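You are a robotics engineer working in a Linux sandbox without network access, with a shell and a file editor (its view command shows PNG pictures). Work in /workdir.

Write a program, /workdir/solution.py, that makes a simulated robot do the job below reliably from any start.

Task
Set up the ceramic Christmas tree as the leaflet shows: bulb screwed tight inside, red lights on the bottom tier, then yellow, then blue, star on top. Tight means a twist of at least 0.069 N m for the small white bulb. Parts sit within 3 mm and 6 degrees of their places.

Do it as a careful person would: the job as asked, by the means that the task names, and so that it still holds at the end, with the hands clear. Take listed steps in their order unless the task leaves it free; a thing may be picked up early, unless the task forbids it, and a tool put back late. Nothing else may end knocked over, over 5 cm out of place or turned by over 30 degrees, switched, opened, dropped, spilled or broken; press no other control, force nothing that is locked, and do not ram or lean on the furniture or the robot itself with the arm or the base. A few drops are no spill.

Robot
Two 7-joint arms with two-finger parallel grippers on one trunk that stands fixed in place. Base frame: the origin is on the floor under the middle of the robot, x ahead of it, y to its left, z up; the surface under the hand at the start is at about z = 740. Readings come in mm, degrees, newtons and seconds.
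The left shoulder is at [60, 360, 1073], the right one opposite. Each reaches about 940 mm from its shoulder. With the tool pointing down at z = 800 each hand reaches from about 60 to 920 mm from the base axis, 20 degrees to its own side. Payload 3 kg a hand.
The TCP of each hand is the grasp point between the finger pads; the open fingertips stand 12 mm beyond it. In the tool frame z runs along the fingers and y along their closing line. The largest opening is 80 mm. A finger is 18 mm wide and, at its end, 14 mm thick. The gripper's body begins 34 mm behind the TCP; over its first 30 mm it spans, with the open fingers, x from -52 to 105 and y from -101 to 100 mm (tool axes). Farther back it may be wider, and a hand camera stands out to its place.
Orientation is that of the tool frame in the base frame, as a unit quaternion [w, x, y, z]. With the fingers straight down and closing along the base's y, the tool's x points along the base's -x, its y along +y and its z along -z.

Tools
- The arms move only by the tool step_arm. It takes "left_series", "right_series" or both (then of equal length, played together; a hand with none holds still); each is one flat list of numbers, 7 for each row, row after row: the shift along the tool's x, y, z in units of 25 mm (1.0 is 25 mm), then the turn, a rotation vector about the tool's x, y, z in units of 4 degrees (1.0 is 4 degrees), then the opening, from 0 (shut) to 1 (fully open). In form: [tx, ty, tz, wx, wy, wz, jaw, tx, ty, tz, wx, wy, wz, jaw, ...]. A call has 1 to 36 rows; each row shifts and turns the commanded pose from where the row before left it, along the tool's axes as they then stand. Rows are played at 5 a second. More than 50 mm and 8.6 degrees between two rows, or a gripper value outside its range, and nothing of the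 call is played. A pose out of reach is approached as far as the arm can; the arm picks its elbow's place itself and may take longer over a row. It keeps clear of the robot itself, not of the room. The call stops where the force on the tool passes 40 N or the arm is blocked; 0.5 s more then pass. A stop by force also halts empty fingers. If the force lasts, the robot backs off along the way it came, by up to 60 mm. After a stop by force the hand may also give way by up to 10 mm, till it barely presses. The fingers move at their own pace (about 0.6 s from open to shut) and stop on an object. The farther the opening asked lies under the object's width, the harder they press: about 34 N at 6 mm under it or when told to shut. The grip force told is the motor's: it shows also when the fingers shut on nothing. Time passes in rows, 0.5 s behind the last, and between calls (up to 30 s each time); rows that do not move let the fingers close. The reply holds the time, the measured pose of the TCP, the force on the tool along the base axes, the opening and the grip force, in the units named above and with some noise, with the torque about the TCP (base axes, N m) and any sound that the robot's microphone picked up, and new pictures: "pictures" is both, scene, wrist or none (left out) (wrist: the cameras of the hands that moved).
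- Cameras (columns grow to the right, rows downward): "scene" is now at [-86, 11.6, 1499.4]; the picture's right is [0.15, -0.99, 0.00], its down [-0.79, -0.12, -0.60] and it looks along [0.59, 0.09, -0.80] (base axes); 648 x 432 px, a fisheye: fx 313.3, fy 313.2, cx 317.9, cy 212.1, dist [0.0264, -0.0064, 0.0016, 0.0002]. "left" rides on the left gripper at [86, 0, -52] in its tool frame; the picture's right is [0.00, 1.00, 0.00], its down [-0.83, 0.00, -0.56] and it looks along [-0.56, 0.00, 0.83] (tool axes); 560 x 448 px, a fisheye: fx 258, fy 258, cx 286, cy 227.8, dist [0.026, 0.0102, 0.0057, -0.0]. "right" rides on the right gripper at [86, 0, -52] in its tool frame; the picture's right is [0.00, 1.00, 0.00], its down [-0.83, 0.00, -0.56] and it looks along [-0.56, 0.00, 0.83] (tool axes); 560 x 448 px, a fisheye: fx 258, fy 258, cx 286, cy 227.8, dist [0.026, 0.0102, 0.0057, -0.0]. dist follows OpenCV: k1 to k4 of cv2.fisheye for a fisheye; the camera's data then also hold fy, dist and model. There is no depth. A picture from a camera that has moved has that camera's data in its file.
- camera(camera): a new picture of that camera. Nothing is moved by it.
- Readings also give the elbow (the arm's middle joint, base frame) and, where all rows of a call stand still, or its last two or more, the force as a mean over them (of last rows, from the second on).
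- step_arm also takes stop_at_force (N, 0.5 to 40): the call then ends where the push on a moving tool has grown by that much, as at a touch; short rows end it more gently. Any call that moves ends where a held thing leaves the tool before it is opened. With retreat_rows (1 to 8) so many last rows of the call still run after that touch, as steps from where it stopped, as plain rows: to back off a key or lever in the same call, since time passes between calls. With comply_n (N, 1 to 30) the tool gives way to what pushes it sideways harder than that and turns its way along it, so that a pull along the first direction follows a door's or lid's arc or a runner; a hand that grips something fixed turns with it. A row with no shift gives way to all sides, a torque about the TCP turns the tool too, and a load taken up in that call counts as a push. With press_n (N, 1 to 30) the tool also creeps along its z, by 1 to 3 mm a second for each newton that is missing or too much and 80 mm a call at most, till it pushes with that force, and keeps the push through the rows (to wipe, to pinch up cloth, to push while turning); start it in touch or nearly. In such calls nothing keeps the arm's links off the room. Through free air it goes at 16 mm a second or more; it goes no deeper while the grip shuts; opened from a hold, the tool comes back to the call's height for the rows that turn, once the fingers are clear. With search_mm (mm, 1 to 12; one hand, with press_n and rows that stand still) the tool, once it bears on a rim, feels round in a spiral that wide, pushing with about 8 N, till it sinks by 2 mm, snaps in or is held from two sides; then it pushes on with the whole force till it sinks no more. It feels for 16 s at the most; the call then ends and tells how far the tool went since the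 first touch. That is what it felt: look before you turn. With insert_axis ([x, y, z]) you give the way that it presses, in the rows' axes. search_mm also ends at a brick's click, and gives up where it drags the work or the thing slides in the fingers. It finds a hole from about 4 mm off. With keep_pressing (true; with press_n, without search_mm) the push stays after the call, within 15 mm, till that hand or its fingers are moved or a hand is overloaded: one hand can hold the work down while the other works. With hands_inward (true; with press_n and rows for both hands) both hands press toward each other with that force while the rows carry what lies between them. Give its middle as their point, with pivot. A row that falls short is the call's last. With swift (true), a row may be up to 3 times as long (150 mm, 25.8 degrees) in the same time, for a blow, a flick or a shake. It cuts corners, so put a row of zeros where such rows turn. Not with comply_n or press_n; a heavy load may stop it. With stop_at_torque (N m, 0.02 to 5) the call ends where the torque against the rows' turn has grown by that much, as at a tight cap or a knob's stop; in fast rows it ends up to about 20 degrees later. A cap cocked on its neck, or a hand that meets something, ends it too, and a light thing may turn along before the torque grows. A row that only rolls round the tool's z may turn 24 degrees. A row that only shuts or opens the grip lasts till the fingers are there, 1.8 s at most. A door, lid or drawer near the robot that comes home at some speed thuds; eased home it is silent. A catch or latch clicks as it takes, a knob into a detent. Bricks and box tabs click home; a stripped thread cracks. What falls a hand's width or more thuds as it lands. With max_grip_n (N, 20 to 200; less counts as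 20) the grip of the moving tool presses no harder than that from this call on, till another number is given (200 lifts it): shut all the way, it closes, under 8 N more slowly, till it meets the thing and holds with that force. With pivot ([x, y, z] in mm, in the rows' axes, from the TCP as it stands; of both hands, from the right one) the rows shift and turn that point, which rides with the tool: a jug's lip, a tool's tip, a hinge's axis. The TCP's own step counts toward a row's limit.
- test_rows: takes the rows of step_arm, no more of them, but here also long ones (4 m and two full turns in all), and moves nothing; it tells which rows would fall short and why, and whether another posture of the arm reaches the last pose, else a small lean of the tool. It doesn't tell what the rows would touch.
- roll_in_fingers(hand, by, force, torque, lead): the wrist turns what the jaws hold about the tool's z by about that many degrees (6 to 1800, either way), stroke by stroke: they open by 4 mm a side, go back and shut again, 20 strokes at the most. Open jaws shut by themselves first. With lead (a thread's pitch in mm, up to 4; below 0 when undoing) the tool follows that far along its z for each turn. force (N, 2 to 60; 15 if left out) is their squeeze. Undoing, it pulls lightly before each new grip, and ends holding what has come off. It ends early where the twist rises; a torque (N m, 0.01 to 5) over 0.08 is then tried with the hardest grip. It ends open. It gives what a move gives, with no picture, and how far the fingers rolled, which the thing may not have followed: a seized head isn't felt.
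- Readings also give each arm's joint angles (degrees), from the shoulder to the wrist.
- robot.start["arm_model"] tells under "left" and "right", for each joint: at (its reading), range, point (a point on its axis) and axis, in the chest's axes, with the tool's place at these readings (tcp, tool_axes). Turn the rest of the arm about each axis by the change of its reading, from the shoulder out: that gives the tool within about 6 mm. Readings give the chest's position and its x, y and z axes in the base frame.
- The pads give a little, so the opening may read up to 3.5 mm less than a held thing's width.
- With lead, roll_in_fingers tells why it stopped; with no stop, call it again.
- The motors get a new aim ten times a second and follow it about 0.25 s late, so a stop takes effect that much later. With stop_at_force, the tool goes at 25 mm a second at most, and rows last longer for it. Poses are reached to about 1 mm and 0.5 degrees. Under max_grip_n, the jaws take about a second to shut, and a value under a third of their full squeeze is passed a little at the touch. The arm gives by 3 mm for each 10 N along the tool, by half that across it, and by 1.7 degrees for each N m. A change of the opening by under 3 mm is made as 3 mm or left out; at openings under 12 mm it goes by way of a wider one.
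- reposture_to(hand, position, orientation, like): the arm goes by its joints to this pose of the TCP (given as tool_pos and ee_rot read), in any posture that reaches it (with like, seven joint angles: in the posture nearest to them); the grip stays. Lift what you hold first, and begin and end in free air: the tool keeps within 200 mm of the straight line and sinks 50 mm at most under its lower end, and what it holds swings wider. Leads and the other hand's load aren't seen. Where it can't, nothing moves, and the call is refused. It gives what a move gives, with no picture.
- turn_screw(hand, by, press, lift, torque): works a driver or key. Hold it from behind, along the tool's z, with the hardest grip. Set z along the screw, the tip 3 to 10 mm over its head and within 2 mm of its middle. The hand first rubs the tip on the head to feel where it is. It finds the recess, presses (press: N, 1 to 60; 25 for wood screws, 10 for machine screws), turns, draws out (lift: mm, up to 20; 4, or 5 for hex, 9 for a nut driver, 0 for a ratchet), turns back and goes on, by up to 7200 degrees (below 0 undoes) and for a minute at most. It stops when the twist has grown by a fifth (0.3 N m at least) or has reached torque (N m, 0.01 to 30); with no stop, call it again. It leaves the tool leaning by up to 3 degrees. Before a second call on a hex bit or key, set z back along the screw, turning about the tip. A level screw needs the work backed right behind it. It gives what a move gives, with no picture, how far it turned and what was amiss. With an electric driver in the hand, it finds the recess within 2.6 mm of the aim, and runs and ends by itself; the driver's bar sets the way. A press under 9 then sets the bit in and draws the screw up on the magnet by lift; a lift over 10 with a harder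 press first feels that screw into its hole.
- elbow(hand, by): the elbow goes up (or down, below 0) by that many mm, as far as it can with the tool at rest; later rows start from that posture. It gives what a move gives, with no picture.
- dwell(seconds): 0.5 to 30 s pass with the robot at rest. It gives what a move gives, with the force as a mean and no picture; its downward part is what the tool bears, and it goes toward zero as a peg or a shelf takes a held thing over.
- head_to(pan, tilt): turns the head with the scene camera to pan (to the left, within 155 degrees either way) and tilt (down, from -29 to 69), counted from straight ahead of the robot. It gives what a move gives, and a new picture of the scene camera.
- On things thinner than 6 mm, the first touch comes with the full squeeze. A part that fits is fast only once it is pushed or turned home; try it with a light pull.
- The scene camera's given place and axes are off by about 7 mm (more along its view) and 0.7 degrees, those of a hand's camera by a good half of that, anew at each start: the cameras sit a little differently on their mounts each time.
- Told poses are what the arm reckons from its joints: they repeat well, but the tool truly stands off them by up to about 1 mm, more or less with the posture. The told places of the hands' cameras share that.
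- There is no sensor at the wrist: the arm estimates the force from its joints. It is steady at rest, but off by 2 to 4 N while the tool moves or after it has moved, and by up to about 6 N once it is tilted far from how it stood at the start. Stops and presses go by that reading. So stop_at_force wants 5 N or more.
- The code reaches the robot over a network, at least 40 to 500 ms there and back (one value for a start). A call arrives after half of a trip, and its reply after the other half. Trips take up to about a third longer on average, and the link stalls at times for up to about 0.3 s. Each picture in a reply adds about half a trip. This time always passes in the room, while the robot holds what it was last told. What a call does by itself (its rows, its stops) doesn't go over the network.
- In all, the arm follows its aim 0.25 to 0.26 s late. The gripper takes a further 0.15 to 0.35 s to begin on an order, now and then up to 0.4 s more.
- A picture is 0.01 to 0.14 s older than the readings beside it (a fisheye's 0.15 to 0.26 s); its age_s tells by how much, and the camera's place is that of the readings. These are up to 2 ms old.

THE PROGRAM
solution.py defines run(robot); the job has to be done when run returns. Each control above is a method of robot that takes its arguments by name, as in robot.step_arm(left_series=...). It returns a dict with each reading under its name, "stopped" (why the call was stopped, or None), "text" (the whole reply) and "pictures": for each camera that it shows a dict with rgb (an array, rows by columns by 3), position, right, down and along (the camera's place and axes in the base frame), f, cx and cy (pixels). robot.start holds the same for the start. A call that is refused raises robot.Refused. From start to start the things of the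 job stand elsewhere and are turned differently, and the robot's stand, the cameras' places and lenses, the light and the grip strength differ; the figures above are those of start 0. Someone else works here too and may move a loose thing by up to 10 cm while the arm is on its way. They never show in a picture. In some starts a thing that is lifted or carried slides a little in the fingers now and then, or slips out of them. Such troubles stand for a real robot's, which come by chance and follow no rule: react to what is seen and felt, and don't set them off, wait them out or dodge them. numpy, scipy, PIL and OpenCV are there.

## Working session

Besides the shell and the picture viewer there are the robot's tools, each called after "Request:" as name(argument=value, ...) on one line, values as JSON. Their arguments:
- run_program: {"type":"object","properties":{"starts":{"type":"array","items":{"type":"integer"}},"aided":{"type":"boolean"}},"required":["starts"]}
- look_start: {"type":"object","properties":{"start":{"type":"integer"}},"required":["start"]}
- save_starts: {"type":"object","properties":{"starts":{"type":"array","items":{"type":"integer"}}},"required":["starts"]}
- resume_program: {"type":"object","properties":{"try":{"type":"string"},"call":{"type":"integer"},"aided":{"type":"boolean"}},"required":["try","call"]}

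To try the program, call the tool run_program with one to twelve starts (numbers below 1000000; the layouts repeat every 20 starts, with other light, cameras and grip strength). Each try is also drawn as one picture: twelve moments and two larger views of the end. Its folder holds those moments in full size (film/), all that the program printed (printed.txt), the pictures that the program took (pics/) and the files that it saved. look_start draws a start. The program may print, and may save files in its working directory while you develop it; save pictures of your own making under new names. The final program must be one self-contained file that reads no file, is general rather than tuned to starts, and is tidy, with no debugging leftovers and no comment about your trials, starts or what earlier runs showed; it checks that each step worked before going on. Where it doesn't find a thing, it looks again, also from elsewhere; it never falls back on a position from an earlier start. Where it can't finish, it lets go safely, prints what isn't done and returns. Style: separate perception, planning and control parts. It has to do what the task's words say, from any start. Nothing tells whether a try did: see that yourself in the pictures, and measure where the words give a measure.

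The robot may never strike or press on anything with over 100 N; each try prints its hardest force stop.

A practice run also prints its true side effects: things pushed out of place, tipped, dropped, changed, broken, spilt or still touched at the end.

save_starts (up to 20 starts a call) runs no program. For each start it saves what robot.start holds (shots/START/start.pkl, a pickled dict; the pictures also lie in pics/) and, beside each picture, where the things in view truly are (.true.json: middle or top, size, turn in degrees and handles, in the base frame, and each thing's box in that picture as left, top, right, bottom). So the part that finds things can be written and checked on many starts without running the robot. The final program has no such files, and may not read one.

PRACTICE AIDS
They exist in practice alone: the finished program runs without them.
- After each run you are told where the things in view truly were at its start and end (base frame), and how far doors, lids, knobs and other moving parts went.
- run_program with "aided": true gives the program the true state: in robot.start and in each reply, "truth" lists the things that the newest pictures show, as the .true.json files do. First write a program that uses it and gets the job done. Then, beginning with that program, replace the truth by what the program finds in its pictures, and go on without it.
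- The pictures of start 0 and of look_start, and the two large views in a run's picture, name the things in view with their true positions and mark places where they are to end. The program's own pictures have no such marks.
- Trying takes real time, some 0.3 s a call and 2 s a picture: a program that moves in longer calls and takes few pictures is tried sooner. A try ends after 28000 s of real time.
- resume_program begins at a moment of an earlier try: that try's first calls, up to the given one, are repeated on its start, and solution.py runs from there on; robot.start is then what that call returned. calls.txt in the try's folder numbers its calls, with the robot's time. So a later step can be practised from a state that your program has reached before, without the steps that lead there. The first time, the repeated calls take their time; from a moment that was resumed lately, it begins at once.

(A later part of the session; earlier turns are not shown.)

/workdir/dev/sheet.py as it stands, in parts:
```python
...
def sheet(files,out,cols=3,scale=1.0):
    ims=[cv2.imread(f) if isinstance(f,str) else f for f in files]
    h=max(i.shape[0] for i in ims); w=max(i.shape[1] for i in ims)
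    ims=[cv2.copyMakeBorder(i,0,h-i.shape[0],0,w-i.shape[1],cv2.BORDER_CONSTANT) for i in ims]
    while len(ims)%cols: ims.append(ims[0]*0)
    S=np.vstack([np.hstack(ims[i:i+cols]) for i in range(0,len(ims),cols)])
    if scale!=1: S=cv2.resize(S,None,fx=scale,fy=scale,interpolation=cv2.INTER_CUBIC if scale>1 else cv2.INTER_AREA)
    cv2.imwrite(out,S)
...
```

```bash
cd /workdir; ls; ls dev runs; cat dev/lib1.py; cat dev/kin.py dev/cam.py dev/sheet.py dev/truth.py
```

```text
dev
pics
runs
shots
solution.py
start0
dev:
a.png
b.png
ba0.pkl
ba0.py
c.png
cam.py
kin.py
lib0.py
lib1.py
sheet.py
sheet_left_0.jpg
sheet_left_18.jpg
sheet_left_9.jpg
sheet_right_0.jpg
sheet_right_18.jpg
sheet_right_9.jpg
sheet_scene_0.jpg
sheet_scene_18.jpg
sheet_scene_9.jpg
summ.py
truth.py

runs:
002_start1
003_start0
004_start0
005_start0
006_start0
007_start0
008_start0
009_start0
010_start0
011_start0
012_start0
013_start0
013_start11
013_start14
013_start17
013_start6
import numpy as np, cv2, pickle, math
from scipy.spatial.transform import Rotation as Rot
def qR(q): return Rot.from_quat([q[1],q[2],q[3],q[0]]).as_matrix()
def Rq(R):
    q=Rot.from_matrix(R).as_quat(); return [q[3],q[0],q[1],q[2]]
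def Rz(a): return Rot.from_euler('z',a,degrees=True).as_matrix()
def Ry(a): return Rot.from_euler('y',a,degrees=True).as_matrix()
def Rx(a): return Rot.from_euler('x',a,degrees=True).as_matrix()
DOWN=np.diag([-1.,1,-1])
CAMP=np.array([86.,0,-52])
class B:
    def __init__(s,robot):
        s.r=robot; s.st=dict(robot.start); s.jaw={h:robot.start[h+'_grip_width']/80 for h in('left','right')}; s.shots=[]
    def up(s,rep):
        s.st.update(rep); return rep
    def pose(s,h): return np.array(s.st[h+'_tool_pos'],float),qR(s.st[h+'_ee_rot'])
    def rows(s,h,p,R,jaw=None,step=40,ang=8,p0=None,R0=None):
        if p0 is None: p0,R0=s.pose(h)
        if jaw is not None: s.jaw[h]=jaw
        rv=Rot.from_matrix(R0.T@R).as_rotvec()
        n=max(1,int(np.ceil(max(np.linalg.norm(p-p0)/step,np.degrees(np.linalg.norm(rv))/ang))))
        out=[];Rc=R0
        for i in range(n):
            out.append(list(Rc.T@(p-p0)/n/25)+list(np.degrees(rv)/n/4)+[min(1,max(0,s.jaw[h]))])
            Rc=Rc@Rot.from_rotvec(rv/n).as_matrix()
        return out
    def play(s,h,rows,**k):
        for i in range(0,len(rows),36):
            rep=s.up(s.r.step_arm(**{h+'_series':[float(x) for r in rows[i:i+36] for x in r]},**k))
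            if rep['stopped']: print('STOP',rep['stopped']); break
        return rep
    def move(s,h,p,R=None,jaw=None,step=40,ang=8,**k):
        if R is None: R=s.pose(h)[1]
        p=np.array(p,float)
        rep=s.play(h,s.rows(h,p,R,jaw,step,ang),**k)
        p1,R1=s.pose(h)
        print('move',h,np.round(p,1),'err',np.round(p1-p,1),round(np.degrees(Rot.from_matrix(R.T@R1).magnitude()),2),'F',rep[h+'_contact_force'],'w',rep[h+'_grip_width'],'t',rep['time'],'j',rep[h+'_joint angles'])
        return rep
    def grip(s,h,jaw,**k):
        s.jaw[h]=jaw
        return s.play(h,[[0]*6+[jaw]],**k)
    def shot(s,c,tag=''):
        rep=s.up(s.r.camera(camera=c)); p=dict(rep['pictures'][c]); p['tag']=tag; p['cam']=c
        p['state']={k:v for k,v in s.st.items() if k not in('pictures','text','arm_model')}
        s.shots.append(p); pickle.dump(s.shots,open('shots.pkl','wb')); return p
    def truth(s,name,src=None):
        return [t for t in (src or s.st)['truth'] if name in t['name']]
    def view(s,h,target,dist,az,el,**k):
        """camera looks at target, heading az, depression el"""
        R=Rz(az)@Ry(el-56)@DOWN
        al=R@np.array([-0.56,0,0.83]); al/=np.linalg.norm(al)
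        p=np.array(target)-al*dist-R@CAMP
        s.move(h,p,R,**k)
        return s.shot(h)
def say(b,h,rep,*names):
    print('   ',[l for l in rep['text'].split('\n') if not any(k in l for k in('chest','joint','elbow','head pan','ee_rot','left_' if h=='right' else 'right_'))])
    for n in names: print('      ',[(t['name'],t['centre'],t['yaw'],t['tilt'],t['foot_top_z']) for t in b.truth(n)])
def tr(b,*names):
    for n in names: print('      ',[(t['name'],t['centre'],t['yaw'],t['tilt'],t['foot_top_z']) for t in b.truth(n)])
def via(b,h,p,azs,**k):
    for R in azs: b.move(h,p,R,**k)
import numpy as np
from scipy.spatial.transform import Rotation as Rot
class Kin:
    def __init__(s,start,h):
        m=start['arm_model'][h]; A=np.array(start['chest axes'],float).T; o=np.array(start['chest position'])
        s.q0=np.radians(m['at']); s.lim=np.radians(m['range']); s.P=np.array(m['point'])@A.T+o
        s.W=np.array(m['axis'])@A.T; s.W/=np.linalg.norm(s.W,axis=1)[:,None]
        s.tcp=A@m['tcp']+o; s.R=A@np.array(m['tool_axes']).T
        s.K=np.array([np.cross(np.eye(3),w) for w in s.W]); s.K2=s.K@s.K
    def fk(s,q):
        d=q-s.q0; E=np.eye(3)+np.sin(d)[:,None,None]*s.K+(1-np.cos(d))[:,None,None]*s.K2
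        R=np.eye(3); t=np.zeros(3); P=np.zeros((7,3)); W=np.zeros((7,3))
        for i in range(7):
            P[i]=R@s.P[i]+t; W[i]=R@s.W[i]; R=R@E[i]; t=P[i]-R@s.P[i]
        return R@s.tcp+t,R@s.R,P,W
import numpy as np, cv2, pickle
from scipy.spatial.transform import Rotation as Rot
def qR(q): return Rot.from_quat([q[1],q[2],q[3],q[0]]).as_matrix()
class Cam:
    def __init__(s,p,d=None):
        s.p=p; s.pos=np.array(p['position'],float); R=np.array([p['right'],p['down'],p['along']],float).T
        u,_,v=np.linalg.svd(R); s.R=u@v
        if d is not None:
            s.pos=s.pos+s.R@d[:3]; s.R=s.R@Rot.from_rotvec(np.radians(d[3:6])).as_matrix()
        s.f=np.array([p['f'],p['fy']]); s.c=np.array([p['cx'],p['cy']]); s.k=np.array(p['dist'])
    def proj(s,X):
        q=(np.asarray(X,float)-s.pos)@s.R; r=np.hypot(q[...,0],q[...,1])+1e-12; t=np.arctan2(r,q[...,2]); t2=t*t
        td=t*(1+t2*(s.k[0]+t2*(s.k[1]+t2*(s.k[2]+t2*s.k[3]))))
        return q[...,:2]*(td/r)[...,None]*s.f+s.c
    def ray(s,uv):
        m=(np.asarray(uv,float)-s.c)/s.f; td=np.hypot(m[...,0],m[...,1])+1e-12; t=td.copy()
        for _ in range(8):
            t2=t*t; t=td/(1+t2*(s.k[0]+t2*(s.k[1]+t2*(s.k[2]+t2*s.k[3]))))
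        q=np.concatenate([m*(np.sin(t)/td)[...,None],np.cos(t)[...,None]],-1)
        return q@s.R.T
    def hit(s,uv,z):
        d=s.ray(uv); return s.pos+d*((z-s.pos[2])/d[...,2])[...,None]
    def sample(s,X,img=None):
        uv=s.proj(X).astype(np.float32)
        return cv2.remap(s.p['rgb'] if img is None else img,uv[...,0],uv[...,1],cv2.INTER_CUBIC)
def plane_view(c,o,ex,ey,rx,ry,res,grid=10):
    xs=np.arange(rx[0],rx[1],res); ys=np.arange(ry[0],ry[1],res)
    X=np.array(o)+xs[None,:,None]*np.array(ex)+ys[:,None,None]*np.array(ey)
    im=c.sample(X)[...,::-1].copy()
    if grid:
        ov=im.copy()
        for g in range(int(np.ceil(rx[0]/grid))*grid,int(rx[1]),grid):
            x=int((g-rx[0])/res); cv2.line(ov,(x,0),(x,im.shape[0]),(255,255,0),1); cv2.putText(im,str(g),(x+1,10),0,0.35,(0,0,255),1);cv2.putText(ov,str(g),(x+1,10),0,0.35,(0,0,255),1)
        for g in range(int(np.ceil(ry[0]/grid))*grid,int(ry[1]),grid):
            y=int((g-ry[0])/res); cv2.line(ov,(0,y),(im.shape[1],y),(255,255,0),1); cv2.putText(im,str(g),(1,y-1),0,0.35,(0,0,255),1);cv2.putText(ov,str(g),(1,y-1),0,0.35,(0,0,255),1)
        im=cv2.addWeighted(im,0.7,ov,0.3,0)
    return im
import sys,cv2,numpy as np
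def sheet(files,out,cols=3,scale=1.0):
    ims=[cv2.imread(f) if isinstance(f,str) else f for f in files]
    h=max(i.shape[0] for i in ims); w=max(i.shape[1] for i in ims)
    ims=[cv2.copyMakeBorder(i,0,h-i.shape[0],0,w-i.shape[1],cv2.BORDER_CONSTANT) for i in ims]
    while len(ims)%cols: ims.append(ims[0]*0)
    S=np.vstack([np.hstack(ims[i:i+cols]) for i in range(0,len(ims),cols)])
    if scale!=1: S=cv2.resize(S,None,fx=scale,fy=scale,interpolation=cv2.INTER_CUBIC if scale>1 else cv2.INTER_AREA)
    cv2.imwrite(out,S)
if __name__=='__main__':
    sheet(sys.argv[4:],sys.argv[1],int(sys.argv[2]),float(sys.argv[3]))
import json
def truth(s):
    th={}
    for c in ['scene','left','right']:
        for t in json.load(open(f'/workdir/shots/{s}/pics/000_{c}.true.json'))['things']:
            th[(t['name'],tuple(t['centre']))]=t
    return list(th.values())
```

```bash
cd /workdir; cat dev/ba0.py; sed -n '/^def run/,$p' solution.py; ls shots/0 shots/0/pics; cat shots/0/pics/000_scene.true.json | head -c 3000
```

```text
import sys; sys.path.insert(0,'/workdir/dev')
from sheet import *; from cam import *
from scipy.optimize import least_squares
from scipy import ndimage as ni
S=[s for s in pickle.load(open('runs/004_start0/shots.pkl','rb')) if s['cam']=='left']
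def blobs(s):
    w=s['rgb'].astype(np.float32); w=np.minimum(w[...,0],w[...,1])*0.5+w[...,1]*0.5
    best=None
    out=[]
    for sg in (1.0,1.5,2.2,3.2):
        g=cv2.GaussianBlur(w,(0,0),sg)
        xx=cv2.Sobel(g,-1,2,0,ksize=3)/4; yy=cv2.Sobel(g,-1,0,2,ksize=3)/4; xy=cv2.Sobel(g,-1,1,1,ksize=3)/4
        lam=((xx+yy)/2-np.sqrt(((xx-yy)/2)**2+xy**2))*sg*sg
        out.append(lam)
    L=np.max(out,0); A=np.argmax(out,0)
    m=(L==ni.maximum_filter(L,7))&(L>8)
    r=[]
    for y,x in zip(*np.nonzero(m)):
        if 3<y<444 and 3<x<556:
            l=out[A[y,x]]
            dx=0.5*(l[y,x-1]-l[y,x+1])/(l[y,x-1]-2*l[y,x]+l[y,x+1]); dy=0.5*(l[y-1,x]-l[y+1,x])/(l[y-1,x]-2*l[y,x]+l[y+1,x])
            r.append((x+dx,y+dy,L[y,x]))
    return np.array(r)
Bs=[blobs(s) for s in S]
c0=Cam(S[0])
# holes picked in the zoomed top view
Z=np.array([(268,214),(262,74),(486,189),(446,440),(191,477),(81,248),(347,103),(465,334),(231,453),(117,218),(163,186),(417,203),(277,414)])
uv=np.c_[559-((Z[:,0]+.5)/3-.5+170),447-((Z[:,1]+.5)/3-.5+130)]
X=[]
for u in uv:
    best=None
    for z in np.arange(755,945,1.):
        P=c0.hit(u,z); sc=0
        for s,b in zip(S,Bs):
            d=np.linalg.norm(b[:,:2]-Cam(s).proj(P),axis=1).min(); sc+=np.exp(-d*d/50)
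        if best is None or sc>best[0]: best=(sc,P)
    X.append(best[1]); print(best)
X=np.array(X); d=np.zeros(6)
for gate in (9,6,3,2,1.5):
    obs=[]
    for i,(s,b) in enumerate(zip(S,Bs)):
        c=Cam(s,d)
        for j,P in enumerate(X):
            v=c.pos-P
            if v[2]/np.linalg.norm(v)<0.55: continue
            e=np.linalg.norm(b[:,:2]-c.proj(P),axis=1)
            if e.min()<gate: obs.append((i,j,b[e.argmin(),:2]))
    def res(p):
        C=[Cam(s,p[:6]) for s in S]; X=p[6:].reshape(-1,3)
        return np.concatenate([C[i].proj(X[j])-u for i,j,u in obs])
    r=least_squares(res,np.r_[d,X.ravel()],loss='soft_l1',f_scale=0.5); d=r.x[:6]; X=r.x[6:].reshape(-1,3)
    print(len(obs),np.sqrt(np.mean(r.fun**2)),d.round(2))
for P in X:
    v=P-X[0]; print(P.round(1),'r %.1f az %.1f dz %.1f'%(np.hypot(*v[:2]),np.degrees(np.arctan2(v[1],v[0])),v[2]))
pickle.dump((d,X),open('dev/ba0.pkl','wb'))
def run(robot):
    b=B(robot); T0=robot.start['truth']
    tree=np.array([t for t in T0 if t['name']=='ceramic tree'][0]['centre'])
    def still(h,n=2): b.play(h,[[0]*6+[b.jaw[h]]]*n)
    def view(h,target,dist,az,el,tag):
        R=Rz(az)@Ry(el-56)@DOWN; al=R@np.array([-0.56,0,0.83]); p=np.array(target)-al*dist-R@CAMP
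        if 'in reach' not in robot.test_rows(**{h+'_series':[float(x) for r in b.rows(h,p,R,step=300,ang=60) for x in r]})['text'][:30]: return
        b.move(h,p,R); still(h); b.shot(h,tag)
    park={'left':[330,520,1100],'right':[330,-480,1100]}
    for h in park: b.move(h,park[h],DOWN)
    for h,sg in(('left',-1),('right',1)):
        b.move(h,[430,-sg*230,1050],Rz(sg*20)@Ry(40)@DOWN)
        for j in (0,0.25,0.6,1):
            b.grip(h,j); still(h); b.shot(h,'jaw')
        b.move(h,[tree[0]-60,tree[1]-sg*100,1080],DOWN)
        for az in (-20,20,60,100):
            b.move(h,[tree[0]-60,tree[1]-sg*100,1080],Rz(sg*az)@DOWN)
            for dist,el in((240,80),(240,56),(290,56),(270,38),(290,56)): view(h,tree+[0,0,10],dist,sg*az,el,'tree')
        b.move(h,[tree[0]-60,tree[1]-sg*100,1080],DOWN)
        b.move(h,park[h],DOWN)
    star=np.array([t for t in T0 if 'star' in t['name']][0]['centre'])
    b.move('right',star+[0,0,150],DOWN)
    for az,el in((0,56),(0,32),(45,40),(90,36),(90,56),(0,85)): view('right',star,170,az,el,'star')
    b.move('right',star+[0,0,250],DOWN)
    base=np.array([t for t in T0 if 'base' in t['name']][0]['centre'])
    for az,el,d in((30,85,260),(30,56,240),(30,30,260)): view('right',base,d,az,el,'base')
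    for dy in(-200,0,200):
        b.move('right',[star[0]-110,star[1]+180+dy,1060],Ry(30)@DOWN); still('right'); b.shot('right','tray')
    b.move('right',park['right'],DOWN)
    for dy in(0,200):
        b.move('left',[star[0]-110,star[1]+750-dy,1060],Ry(30)@DOWN); still('left'); b.shot('left','tray')
    b.move('left',[star[0]-50,star[1]+750,1100],Rz(-60)@DOWN); still('left'); b.shot('left','leaflet')
shots/0:
pics
start.pkl

shots/0/pics:
000_left.json
000_left.png
000_left.true.json
000_right.json
000_right.png
000_right.true.json
000_scene.json
000_scene.png
000_scene.true.json
{"time_s": 0.0, "things": [{"name": "tree base", "centre": [552.0, -7.0, 770.0], "size": [124.0, 124.0, 42.0], "yaw": -117.0, "tilt": 0, "foot_top_z": [749.0, 791.0], "box": [336, 180, 376, 215]}, {"name": "ceramic tree", "centre": [494.0, 219.0, 842.0], "size": [173.0, 176.0, 187.0], "yaw": 27.0, "tilt": 0, "foot_top_z": [749.0, 936.0], "box": [250, 158, 308, 230]}, {"name": "red peg light", "centre": [476.0, -182.0, 766.0], "size": [12.0, 12.0, 34.0], "yaw": 146.0, "tilt": 0, "foot_top_z": [749.0, 782.0]}, {"name": "red peg light", "centre": [717.0, -135.0, 766.0], "size": [12.0, 12.0, 34.0], "yaw": -9.0, "tilt": 0, "foot_top_z": [749.0, 782.0]}, {"name": "red peg light", "centre": [642.0, -395.0, 757.0], "size": [12.0, 12.0, 34.0], "yaw": 80.0, "tilt": 0, "foot_top_z": [740.0, 774.0]}, {"name": "red peg light", "centre": [665.0, -102.0, 766.0], "size": [12.0, 12.0, 34.0], "yaw": -177.0, "tilt": 0, "foot_top_z": [749.0, 782.0]}, {"name": "red peg light", "centre": [434.0, -302.0, 757.0], "size": [12.0, 12.0, 34.0], "yaw": 46.0, "tilt": 0, "foot_top_z": [740.0, 774.0]}, {"name": "yellow peg light", "centre": [494.0, -133.0, 766.0], "size": [12.0, 12.0, 34.0], "yaw": 51.0, "tilt": 0, "foot_top_z":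 [749.0, 782.0]}, {"name": "yellow peg light", "centre": [498.0, -396.0, 757.0], "size": [12.0, 12.0, 34.0], "yaw": -76.0, "tilt": 0, "foot_top_z": [740.0, 774.0]}, {"name": "yellow peg light", "centre": [717.0, 1.0, 766.0], "size": [12.0, 12.0, 34.0], "yaw": -162.0, "tilt": 0, "foot_top_z": [749.0, 782.0]}, {"name": "yellow peg light", "centre": [552.0, -320.0, 766.0], "size": [12.0, 12.0, 34.0], "yaw": -100.0, "tilt": 0, "foot_top_z": [749.0, 782.0]}, {"name": "blue peg light", "centre": [456.0, -140.0, 757.0], "size": [12.0, 12.0, 34.0], "yaw": 53.0, "tilt": 0, "foot_top_z": [740.0, 774.0]}, {"name": "blue peg light", "centre": [701.0, -48.0, 766.0], "size": [12.0, 12.0, 34.0], "yaw": 36.0, "tilt": 0, "foot_top_z": [749.0, 782.0]}, {"name": "blue peg light", "centre": [487.0, -227.0, 766.0], "size": [12.0, 12.0, 34.0], "yaw": -99.0, "tilt": 0, "foot_top_z": [749.0, 782.0]}, {"name": "orange star", "centre": [640.0, -330.0, 780.0], "size": [40.0, 10.0, 56.0], "yaw": -90.0, "tilt": 0, "foot_top_z": [752.0, 808.0], "box": [451, 177, 463, 189]}, {"name": "small white bulb", "centre": [675.0, 197.0, 759.0], "size": [21.0, 21.0, 47.0], "yaw": 1.0, "tilt": 90, "foot_top_z": [749.0, 770.0]}]}
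```

```bash
cd /workdir; python3 -c "
import sys; sys.path.insert(0,'dev')
from sheet import *
import pickle
ims=[cv2.imread(f'shots/{s}/pics/000_scene.png') for s in (0,6,11,14)]
sheet(ims,'dev/a.png',2,1.4)
for s in (0,6,11,14,17):
    S=pickle.load(open(f'runs/013_start{s}/shots.pkl','rb'))
    print(s,[(p['cam'][0],p['tag']) for p in S])
"
```

```text
0 [('l', 'jaw'), ('l', 'jaw'), ('l', 'jaw'), ('l', 'jaw'), ('l', 'tree'), ('l', 'tree'), ('l', 'tree'), ('l', 'tree'), ('l', 'tree'), ('l', 'tree'), ('l', 'tree'), ('l', 'tree'), ('l', 'tree'), ('l', 'tree'), ('l', 'tree'), ('l', 'tree'), ('l', 'tree'), ('l', 'tree'), ('l', 'tree'), ('l', 'tree'), ('l', 'tree'), ('l', 'tree'), ('l', 'tree'), ('l', 'tree'), ('r', 'jaw'), ('r', 'jaw'), ('r', 'jaw'), ('r', 'jaw'), ('r', 'tree'), ('r', 'tree'), ('r', 'tree'), ('r', 'tree'), ('r', 'tree'), ('r', 'tree'), ('r', 'tree'), ('r', 'tree'), ('r', 'tree'), ('r', 'tree'), ('r', 'tree'), ('r', 'tree'), ('r', 'tree'), ('r', 'tree'), ('r', 'tree'), ('r', 'tree'), ('r', 'tree'), ('r', 'star'), ('r', 'star'), ('r', 'star'), ('r', 'star'), ('r', 'star'), ('r', 'star'), ('r', 'base'), ('r', 'base'), ('r', 'base'), ('r', 'tray'), ('r', 'tray'), ('r', 'tray'), ('l', 'tray'), ('l', 'tray'), ('l', 'leaflet')]
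6 [('l', 'jaw'), ('l', 'jaw'), ('l', 'jaw'), ('l', 'jaw'), ('l', 'tree'), ('l', 'tree'), ('l', 'tree'), ('l', 'tree'), ('l', 'tree'), ('l', 'tree'), ('l', 'tree'), ('l', 'tree'), ('l', 'tree'), ('l', 'tree'), ('l', 'tree'), ('l', 'tree'), ('l', 'tree'), ('l', 'tree'), ('l', 'tree'), ('l', 'tree'), ('l', 'tree'), ('l', 'tree'), ('l', 'tree'), ('l', 'tree'), ('r', 'jaw'), ('r', 'jaw'), ('r', 'jaw'), ('r', 'jaw'), ('r', 'tree'), ('r', 'tree'), ('r', 'tree'), ('r', 'tree'), ('r', 'tree'), ('r', 'tree'), ('r', 'tree'), ('r', 'tree'), ('r', 'tree'), ('r', 'tree'), ('r', 'tree'), ('r', 'tree'), ('r', 'tree'), ('r', 'tree'), ('r', 'tree'), ('r', 'tree'), ('r', 'star'), ('r', 'star'), ('r', 'star'), ('r', 'star'), ('r', 'star'), ('r', 'star'), ('r', 'base'), ('r', 'base'), ('r', 'base'), ('r', 'tray'), ('r', 'tray'), ('r', 'tray'), ('l', 'tray'), ('l', 'tray'), ('l', 'leaflet')]
11 [('l', 'jaw'), ('l', 'jaw'), ('l', 'jaw'), ('l', 'jaw'), ('l', 'tree'), ('l', 'tree'), ('l', 'tree'), ('l', 'tree'), ('l', 'tree'), ('l', 'tree'), ('l', 'tree'), ('l', 'tree'), ('l', 'tree'), ('l', 'tree'), ('l', 'tree'), ('l', 'tree'), ('l', 'tree'), ('l', 'tree'), ('l', 'tree'), ('l', 'tree'), ('l', 'tree'), ('l', 'tree'), ('l', 'tree'), ('l', 'tree'), ('r', 'jaw'), ('r', 'jaw'), ('r', 'jaw'), ('r', 'jaw'), ('r', 'tree'), ('r', 'tree'), ('r', 'tree'), ('r', 'tree'), ('r', 'tree'), ('r', 'tree'), ('r', 'tree'), ('r', 'tree'), ('r', 'tree'), ('r', 'tree'), ('r', 'tree'), ('r', 'tray'), ('r', 'tray'), ('r', 'tray'), ('l', 'tray'), ('l', 'tray'), ('l', 'leaflet')]
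14 [('l', 'jaw'), ('l', 'jaw'), ('l', 'jaw'), ('l', 'jaw'), ('l', 'tree'), ('l', 'tree'), ('l', 'tree'), ('l', 'tree'), ('l', 'tree'), ('l', 'tree'), ('l', 'tree'), ('l', 'tree'), ('l', 'tree'), ('l', 'tree'), ('l', 'tree'), ('l', 'tree'), ('l', 'tree'), ('l', 'tree'), ('l', 'tree'), ('l', 'tree'), ('l', 'tree'), ('l', 'tree'), ('l', 'tree'), ('l', 'tree'), ('r', 'jaw'), ('r', 'jaw'), ('r', 'jaw'), ('r', 'jaw'), ('r', 'tree'), ('r', 'tree'), ('r', 'tree'), ('r', 'tree'), ('r', 'tree'), ('r', 'tree'), ('r', 'tree'), ('r', 'tree'), ('r', 'tree'), ('r', 'tree'), ('r', 'tree'), ('r', 'tree'), ('r', 'tree'), ('r', 'tree'), ('r', 'tree'), ('r', 'tree'), ('r', 'star'), ('r', 'star'), ('r', 'star'), ('r', 'star'), ('r', 'star'), ('r', 'star'), ('r', 'base'), ('r', 'base'), ('r', 'base'), ('r', 'tray'), ('r', 'tray'), ('r', 'tray'), ('l', 'tray'), ('l', 'tray'), ('l', 'leaflet')]
17 [('l', 'jaw'), ('l', 'jaw'), ('l', 'jaw'), ('l', 'jaw'), ('l', 'tree'), ('l', 'tree'), ('l', 'tree'), ('l', 'tree'), ('l', 'tree'), ('l', 'tree'), ('l', 'tree'), ('l', 'tree'), ('l', 'tree'), ('l', 'tree'), ('l', 'tree'), ('l', 'tree'), ('l', 'tree'), ('l', 'tree'), ('l', 'tree'), ('l', 'tree'), ('l', 'tree'), ('l', 'tree'), ('l', 'tree'), ('l', 'tree'), ('r', 'jaw'), ('r', 'jaw'), ('r', 'jaw'), ('r', 'jaw'), ('r', 'tree'), ('r', 'tree'), ('r', 'tree'), ('r', 'tree'), ('r', 'tree'), ('r', 'tree'), ('r', 'tree'), ('r', 'tree'), ('r', 'tree'), ('r', 'tree'), ('r', 'tree'), ('r', 'tree'), ('r', 'tree'), ('r', 'tree'), ('r', 'tree'), ('r', 'tree'), ('r', 'star'), ('r', 'star'), ('r', 'star'), ('r', 'star'), ('r', 'star'), ('r', 'star'), ('r', 'base'), ('r', 'base'), ('r', 'base'), ('r', 'tray'), ('r', 'tray'), ('r', 'tray'), ('l', 'tray'), ('l', 'tray'), ('l', 'leaflet')]
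```

View /workdir/dev/a.png

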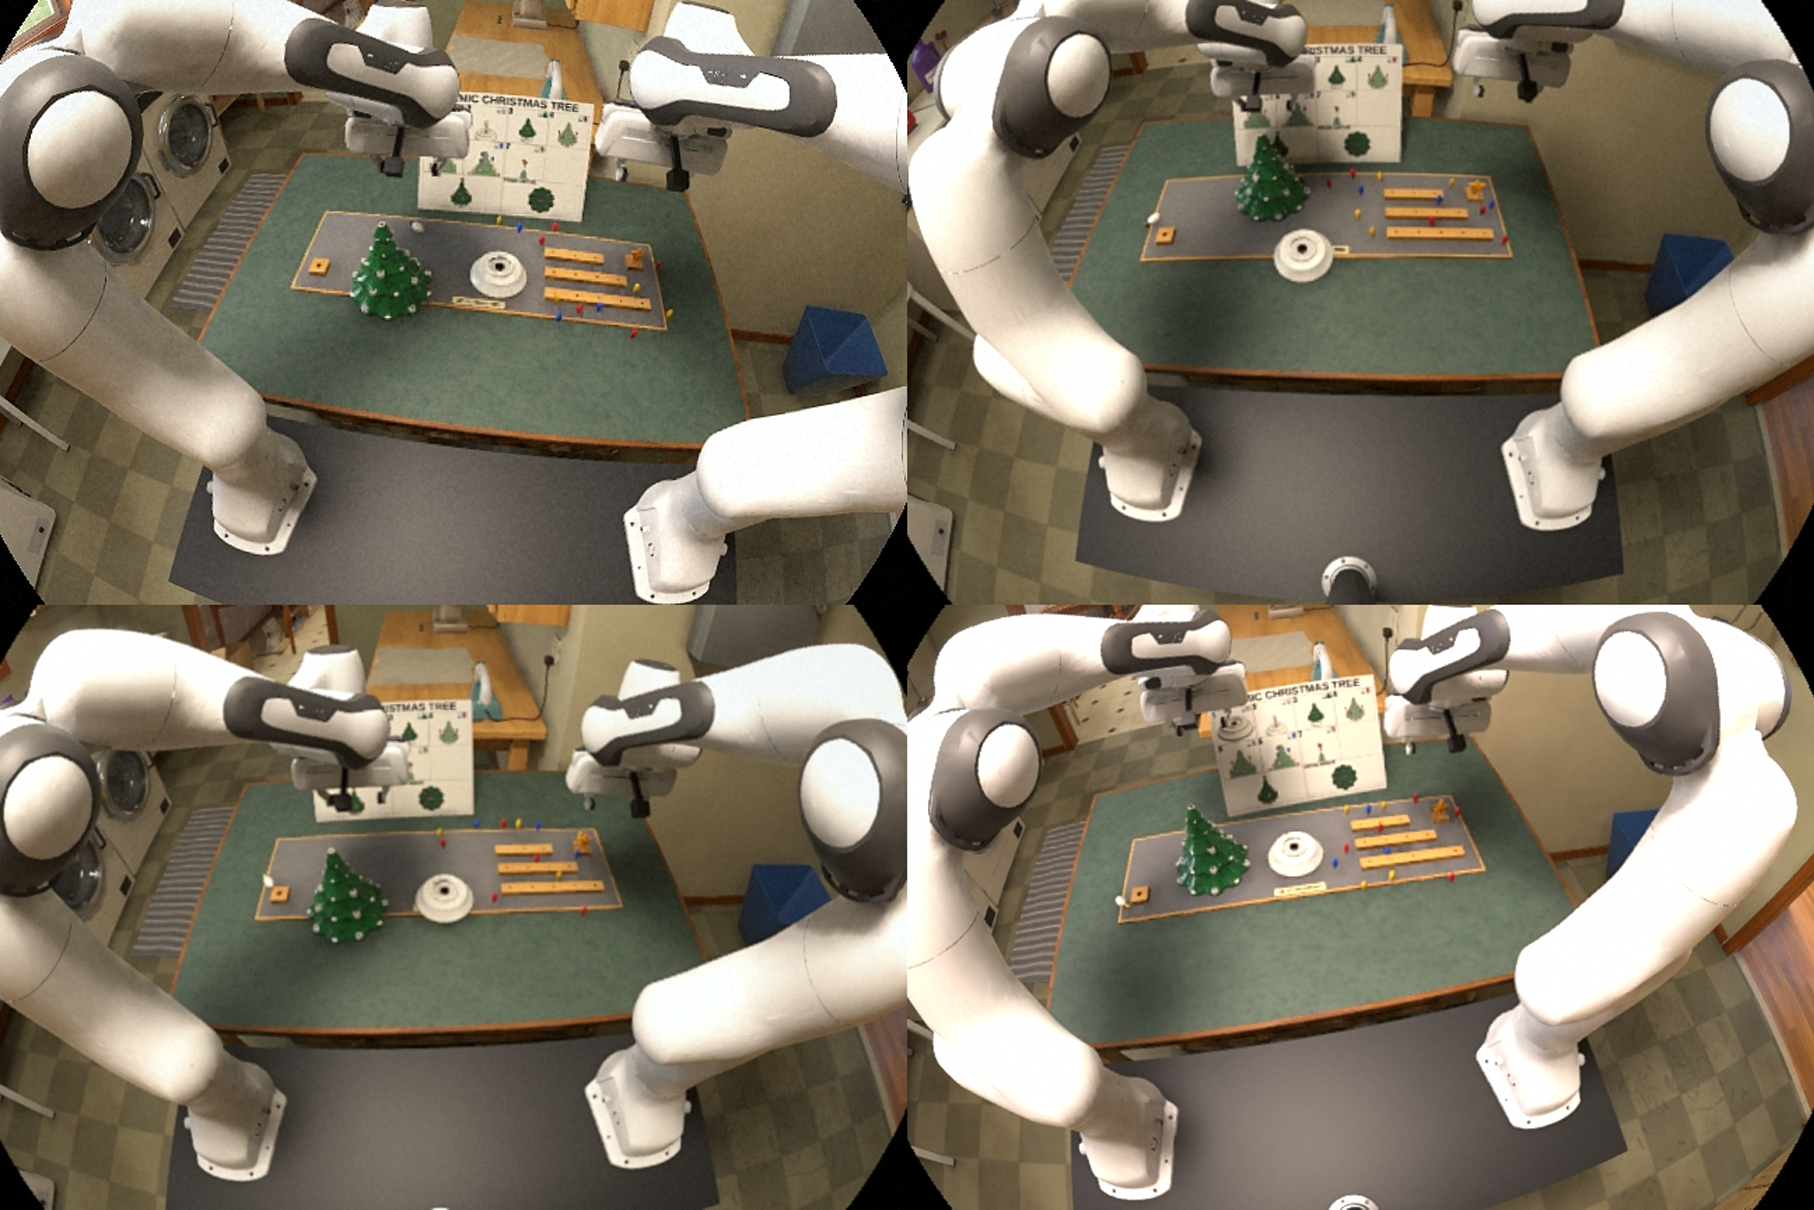

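```bash
cd /workdir; python3 -c "
import sys; sys.path.insert(0,'dev')
from sheet import *
import pickle
ims=[]
for s in (0,14,17):
    S=pickle.load(open(f'runs/013_start{s}/shots.pkl','rb'))
    J=[p for p in S if p['tag']=='jaw']
    ims+=[J[i]['rgb'][::-1,::-1,::-1] for i in (0,3,4,7)]
sheet(ims,'dev/a.png',4,0.85)
S=pickle.load(open(f'runs/013_start14/shots.pkl','rb'))
ims=[p['rgb'][::-1,::-1,::-1] for p in S if p['tag'] in('star','base','tray','leaflet')]
sheet(ims,'dev/b.png',4,0.85)
"
```

```text
(no output)
```

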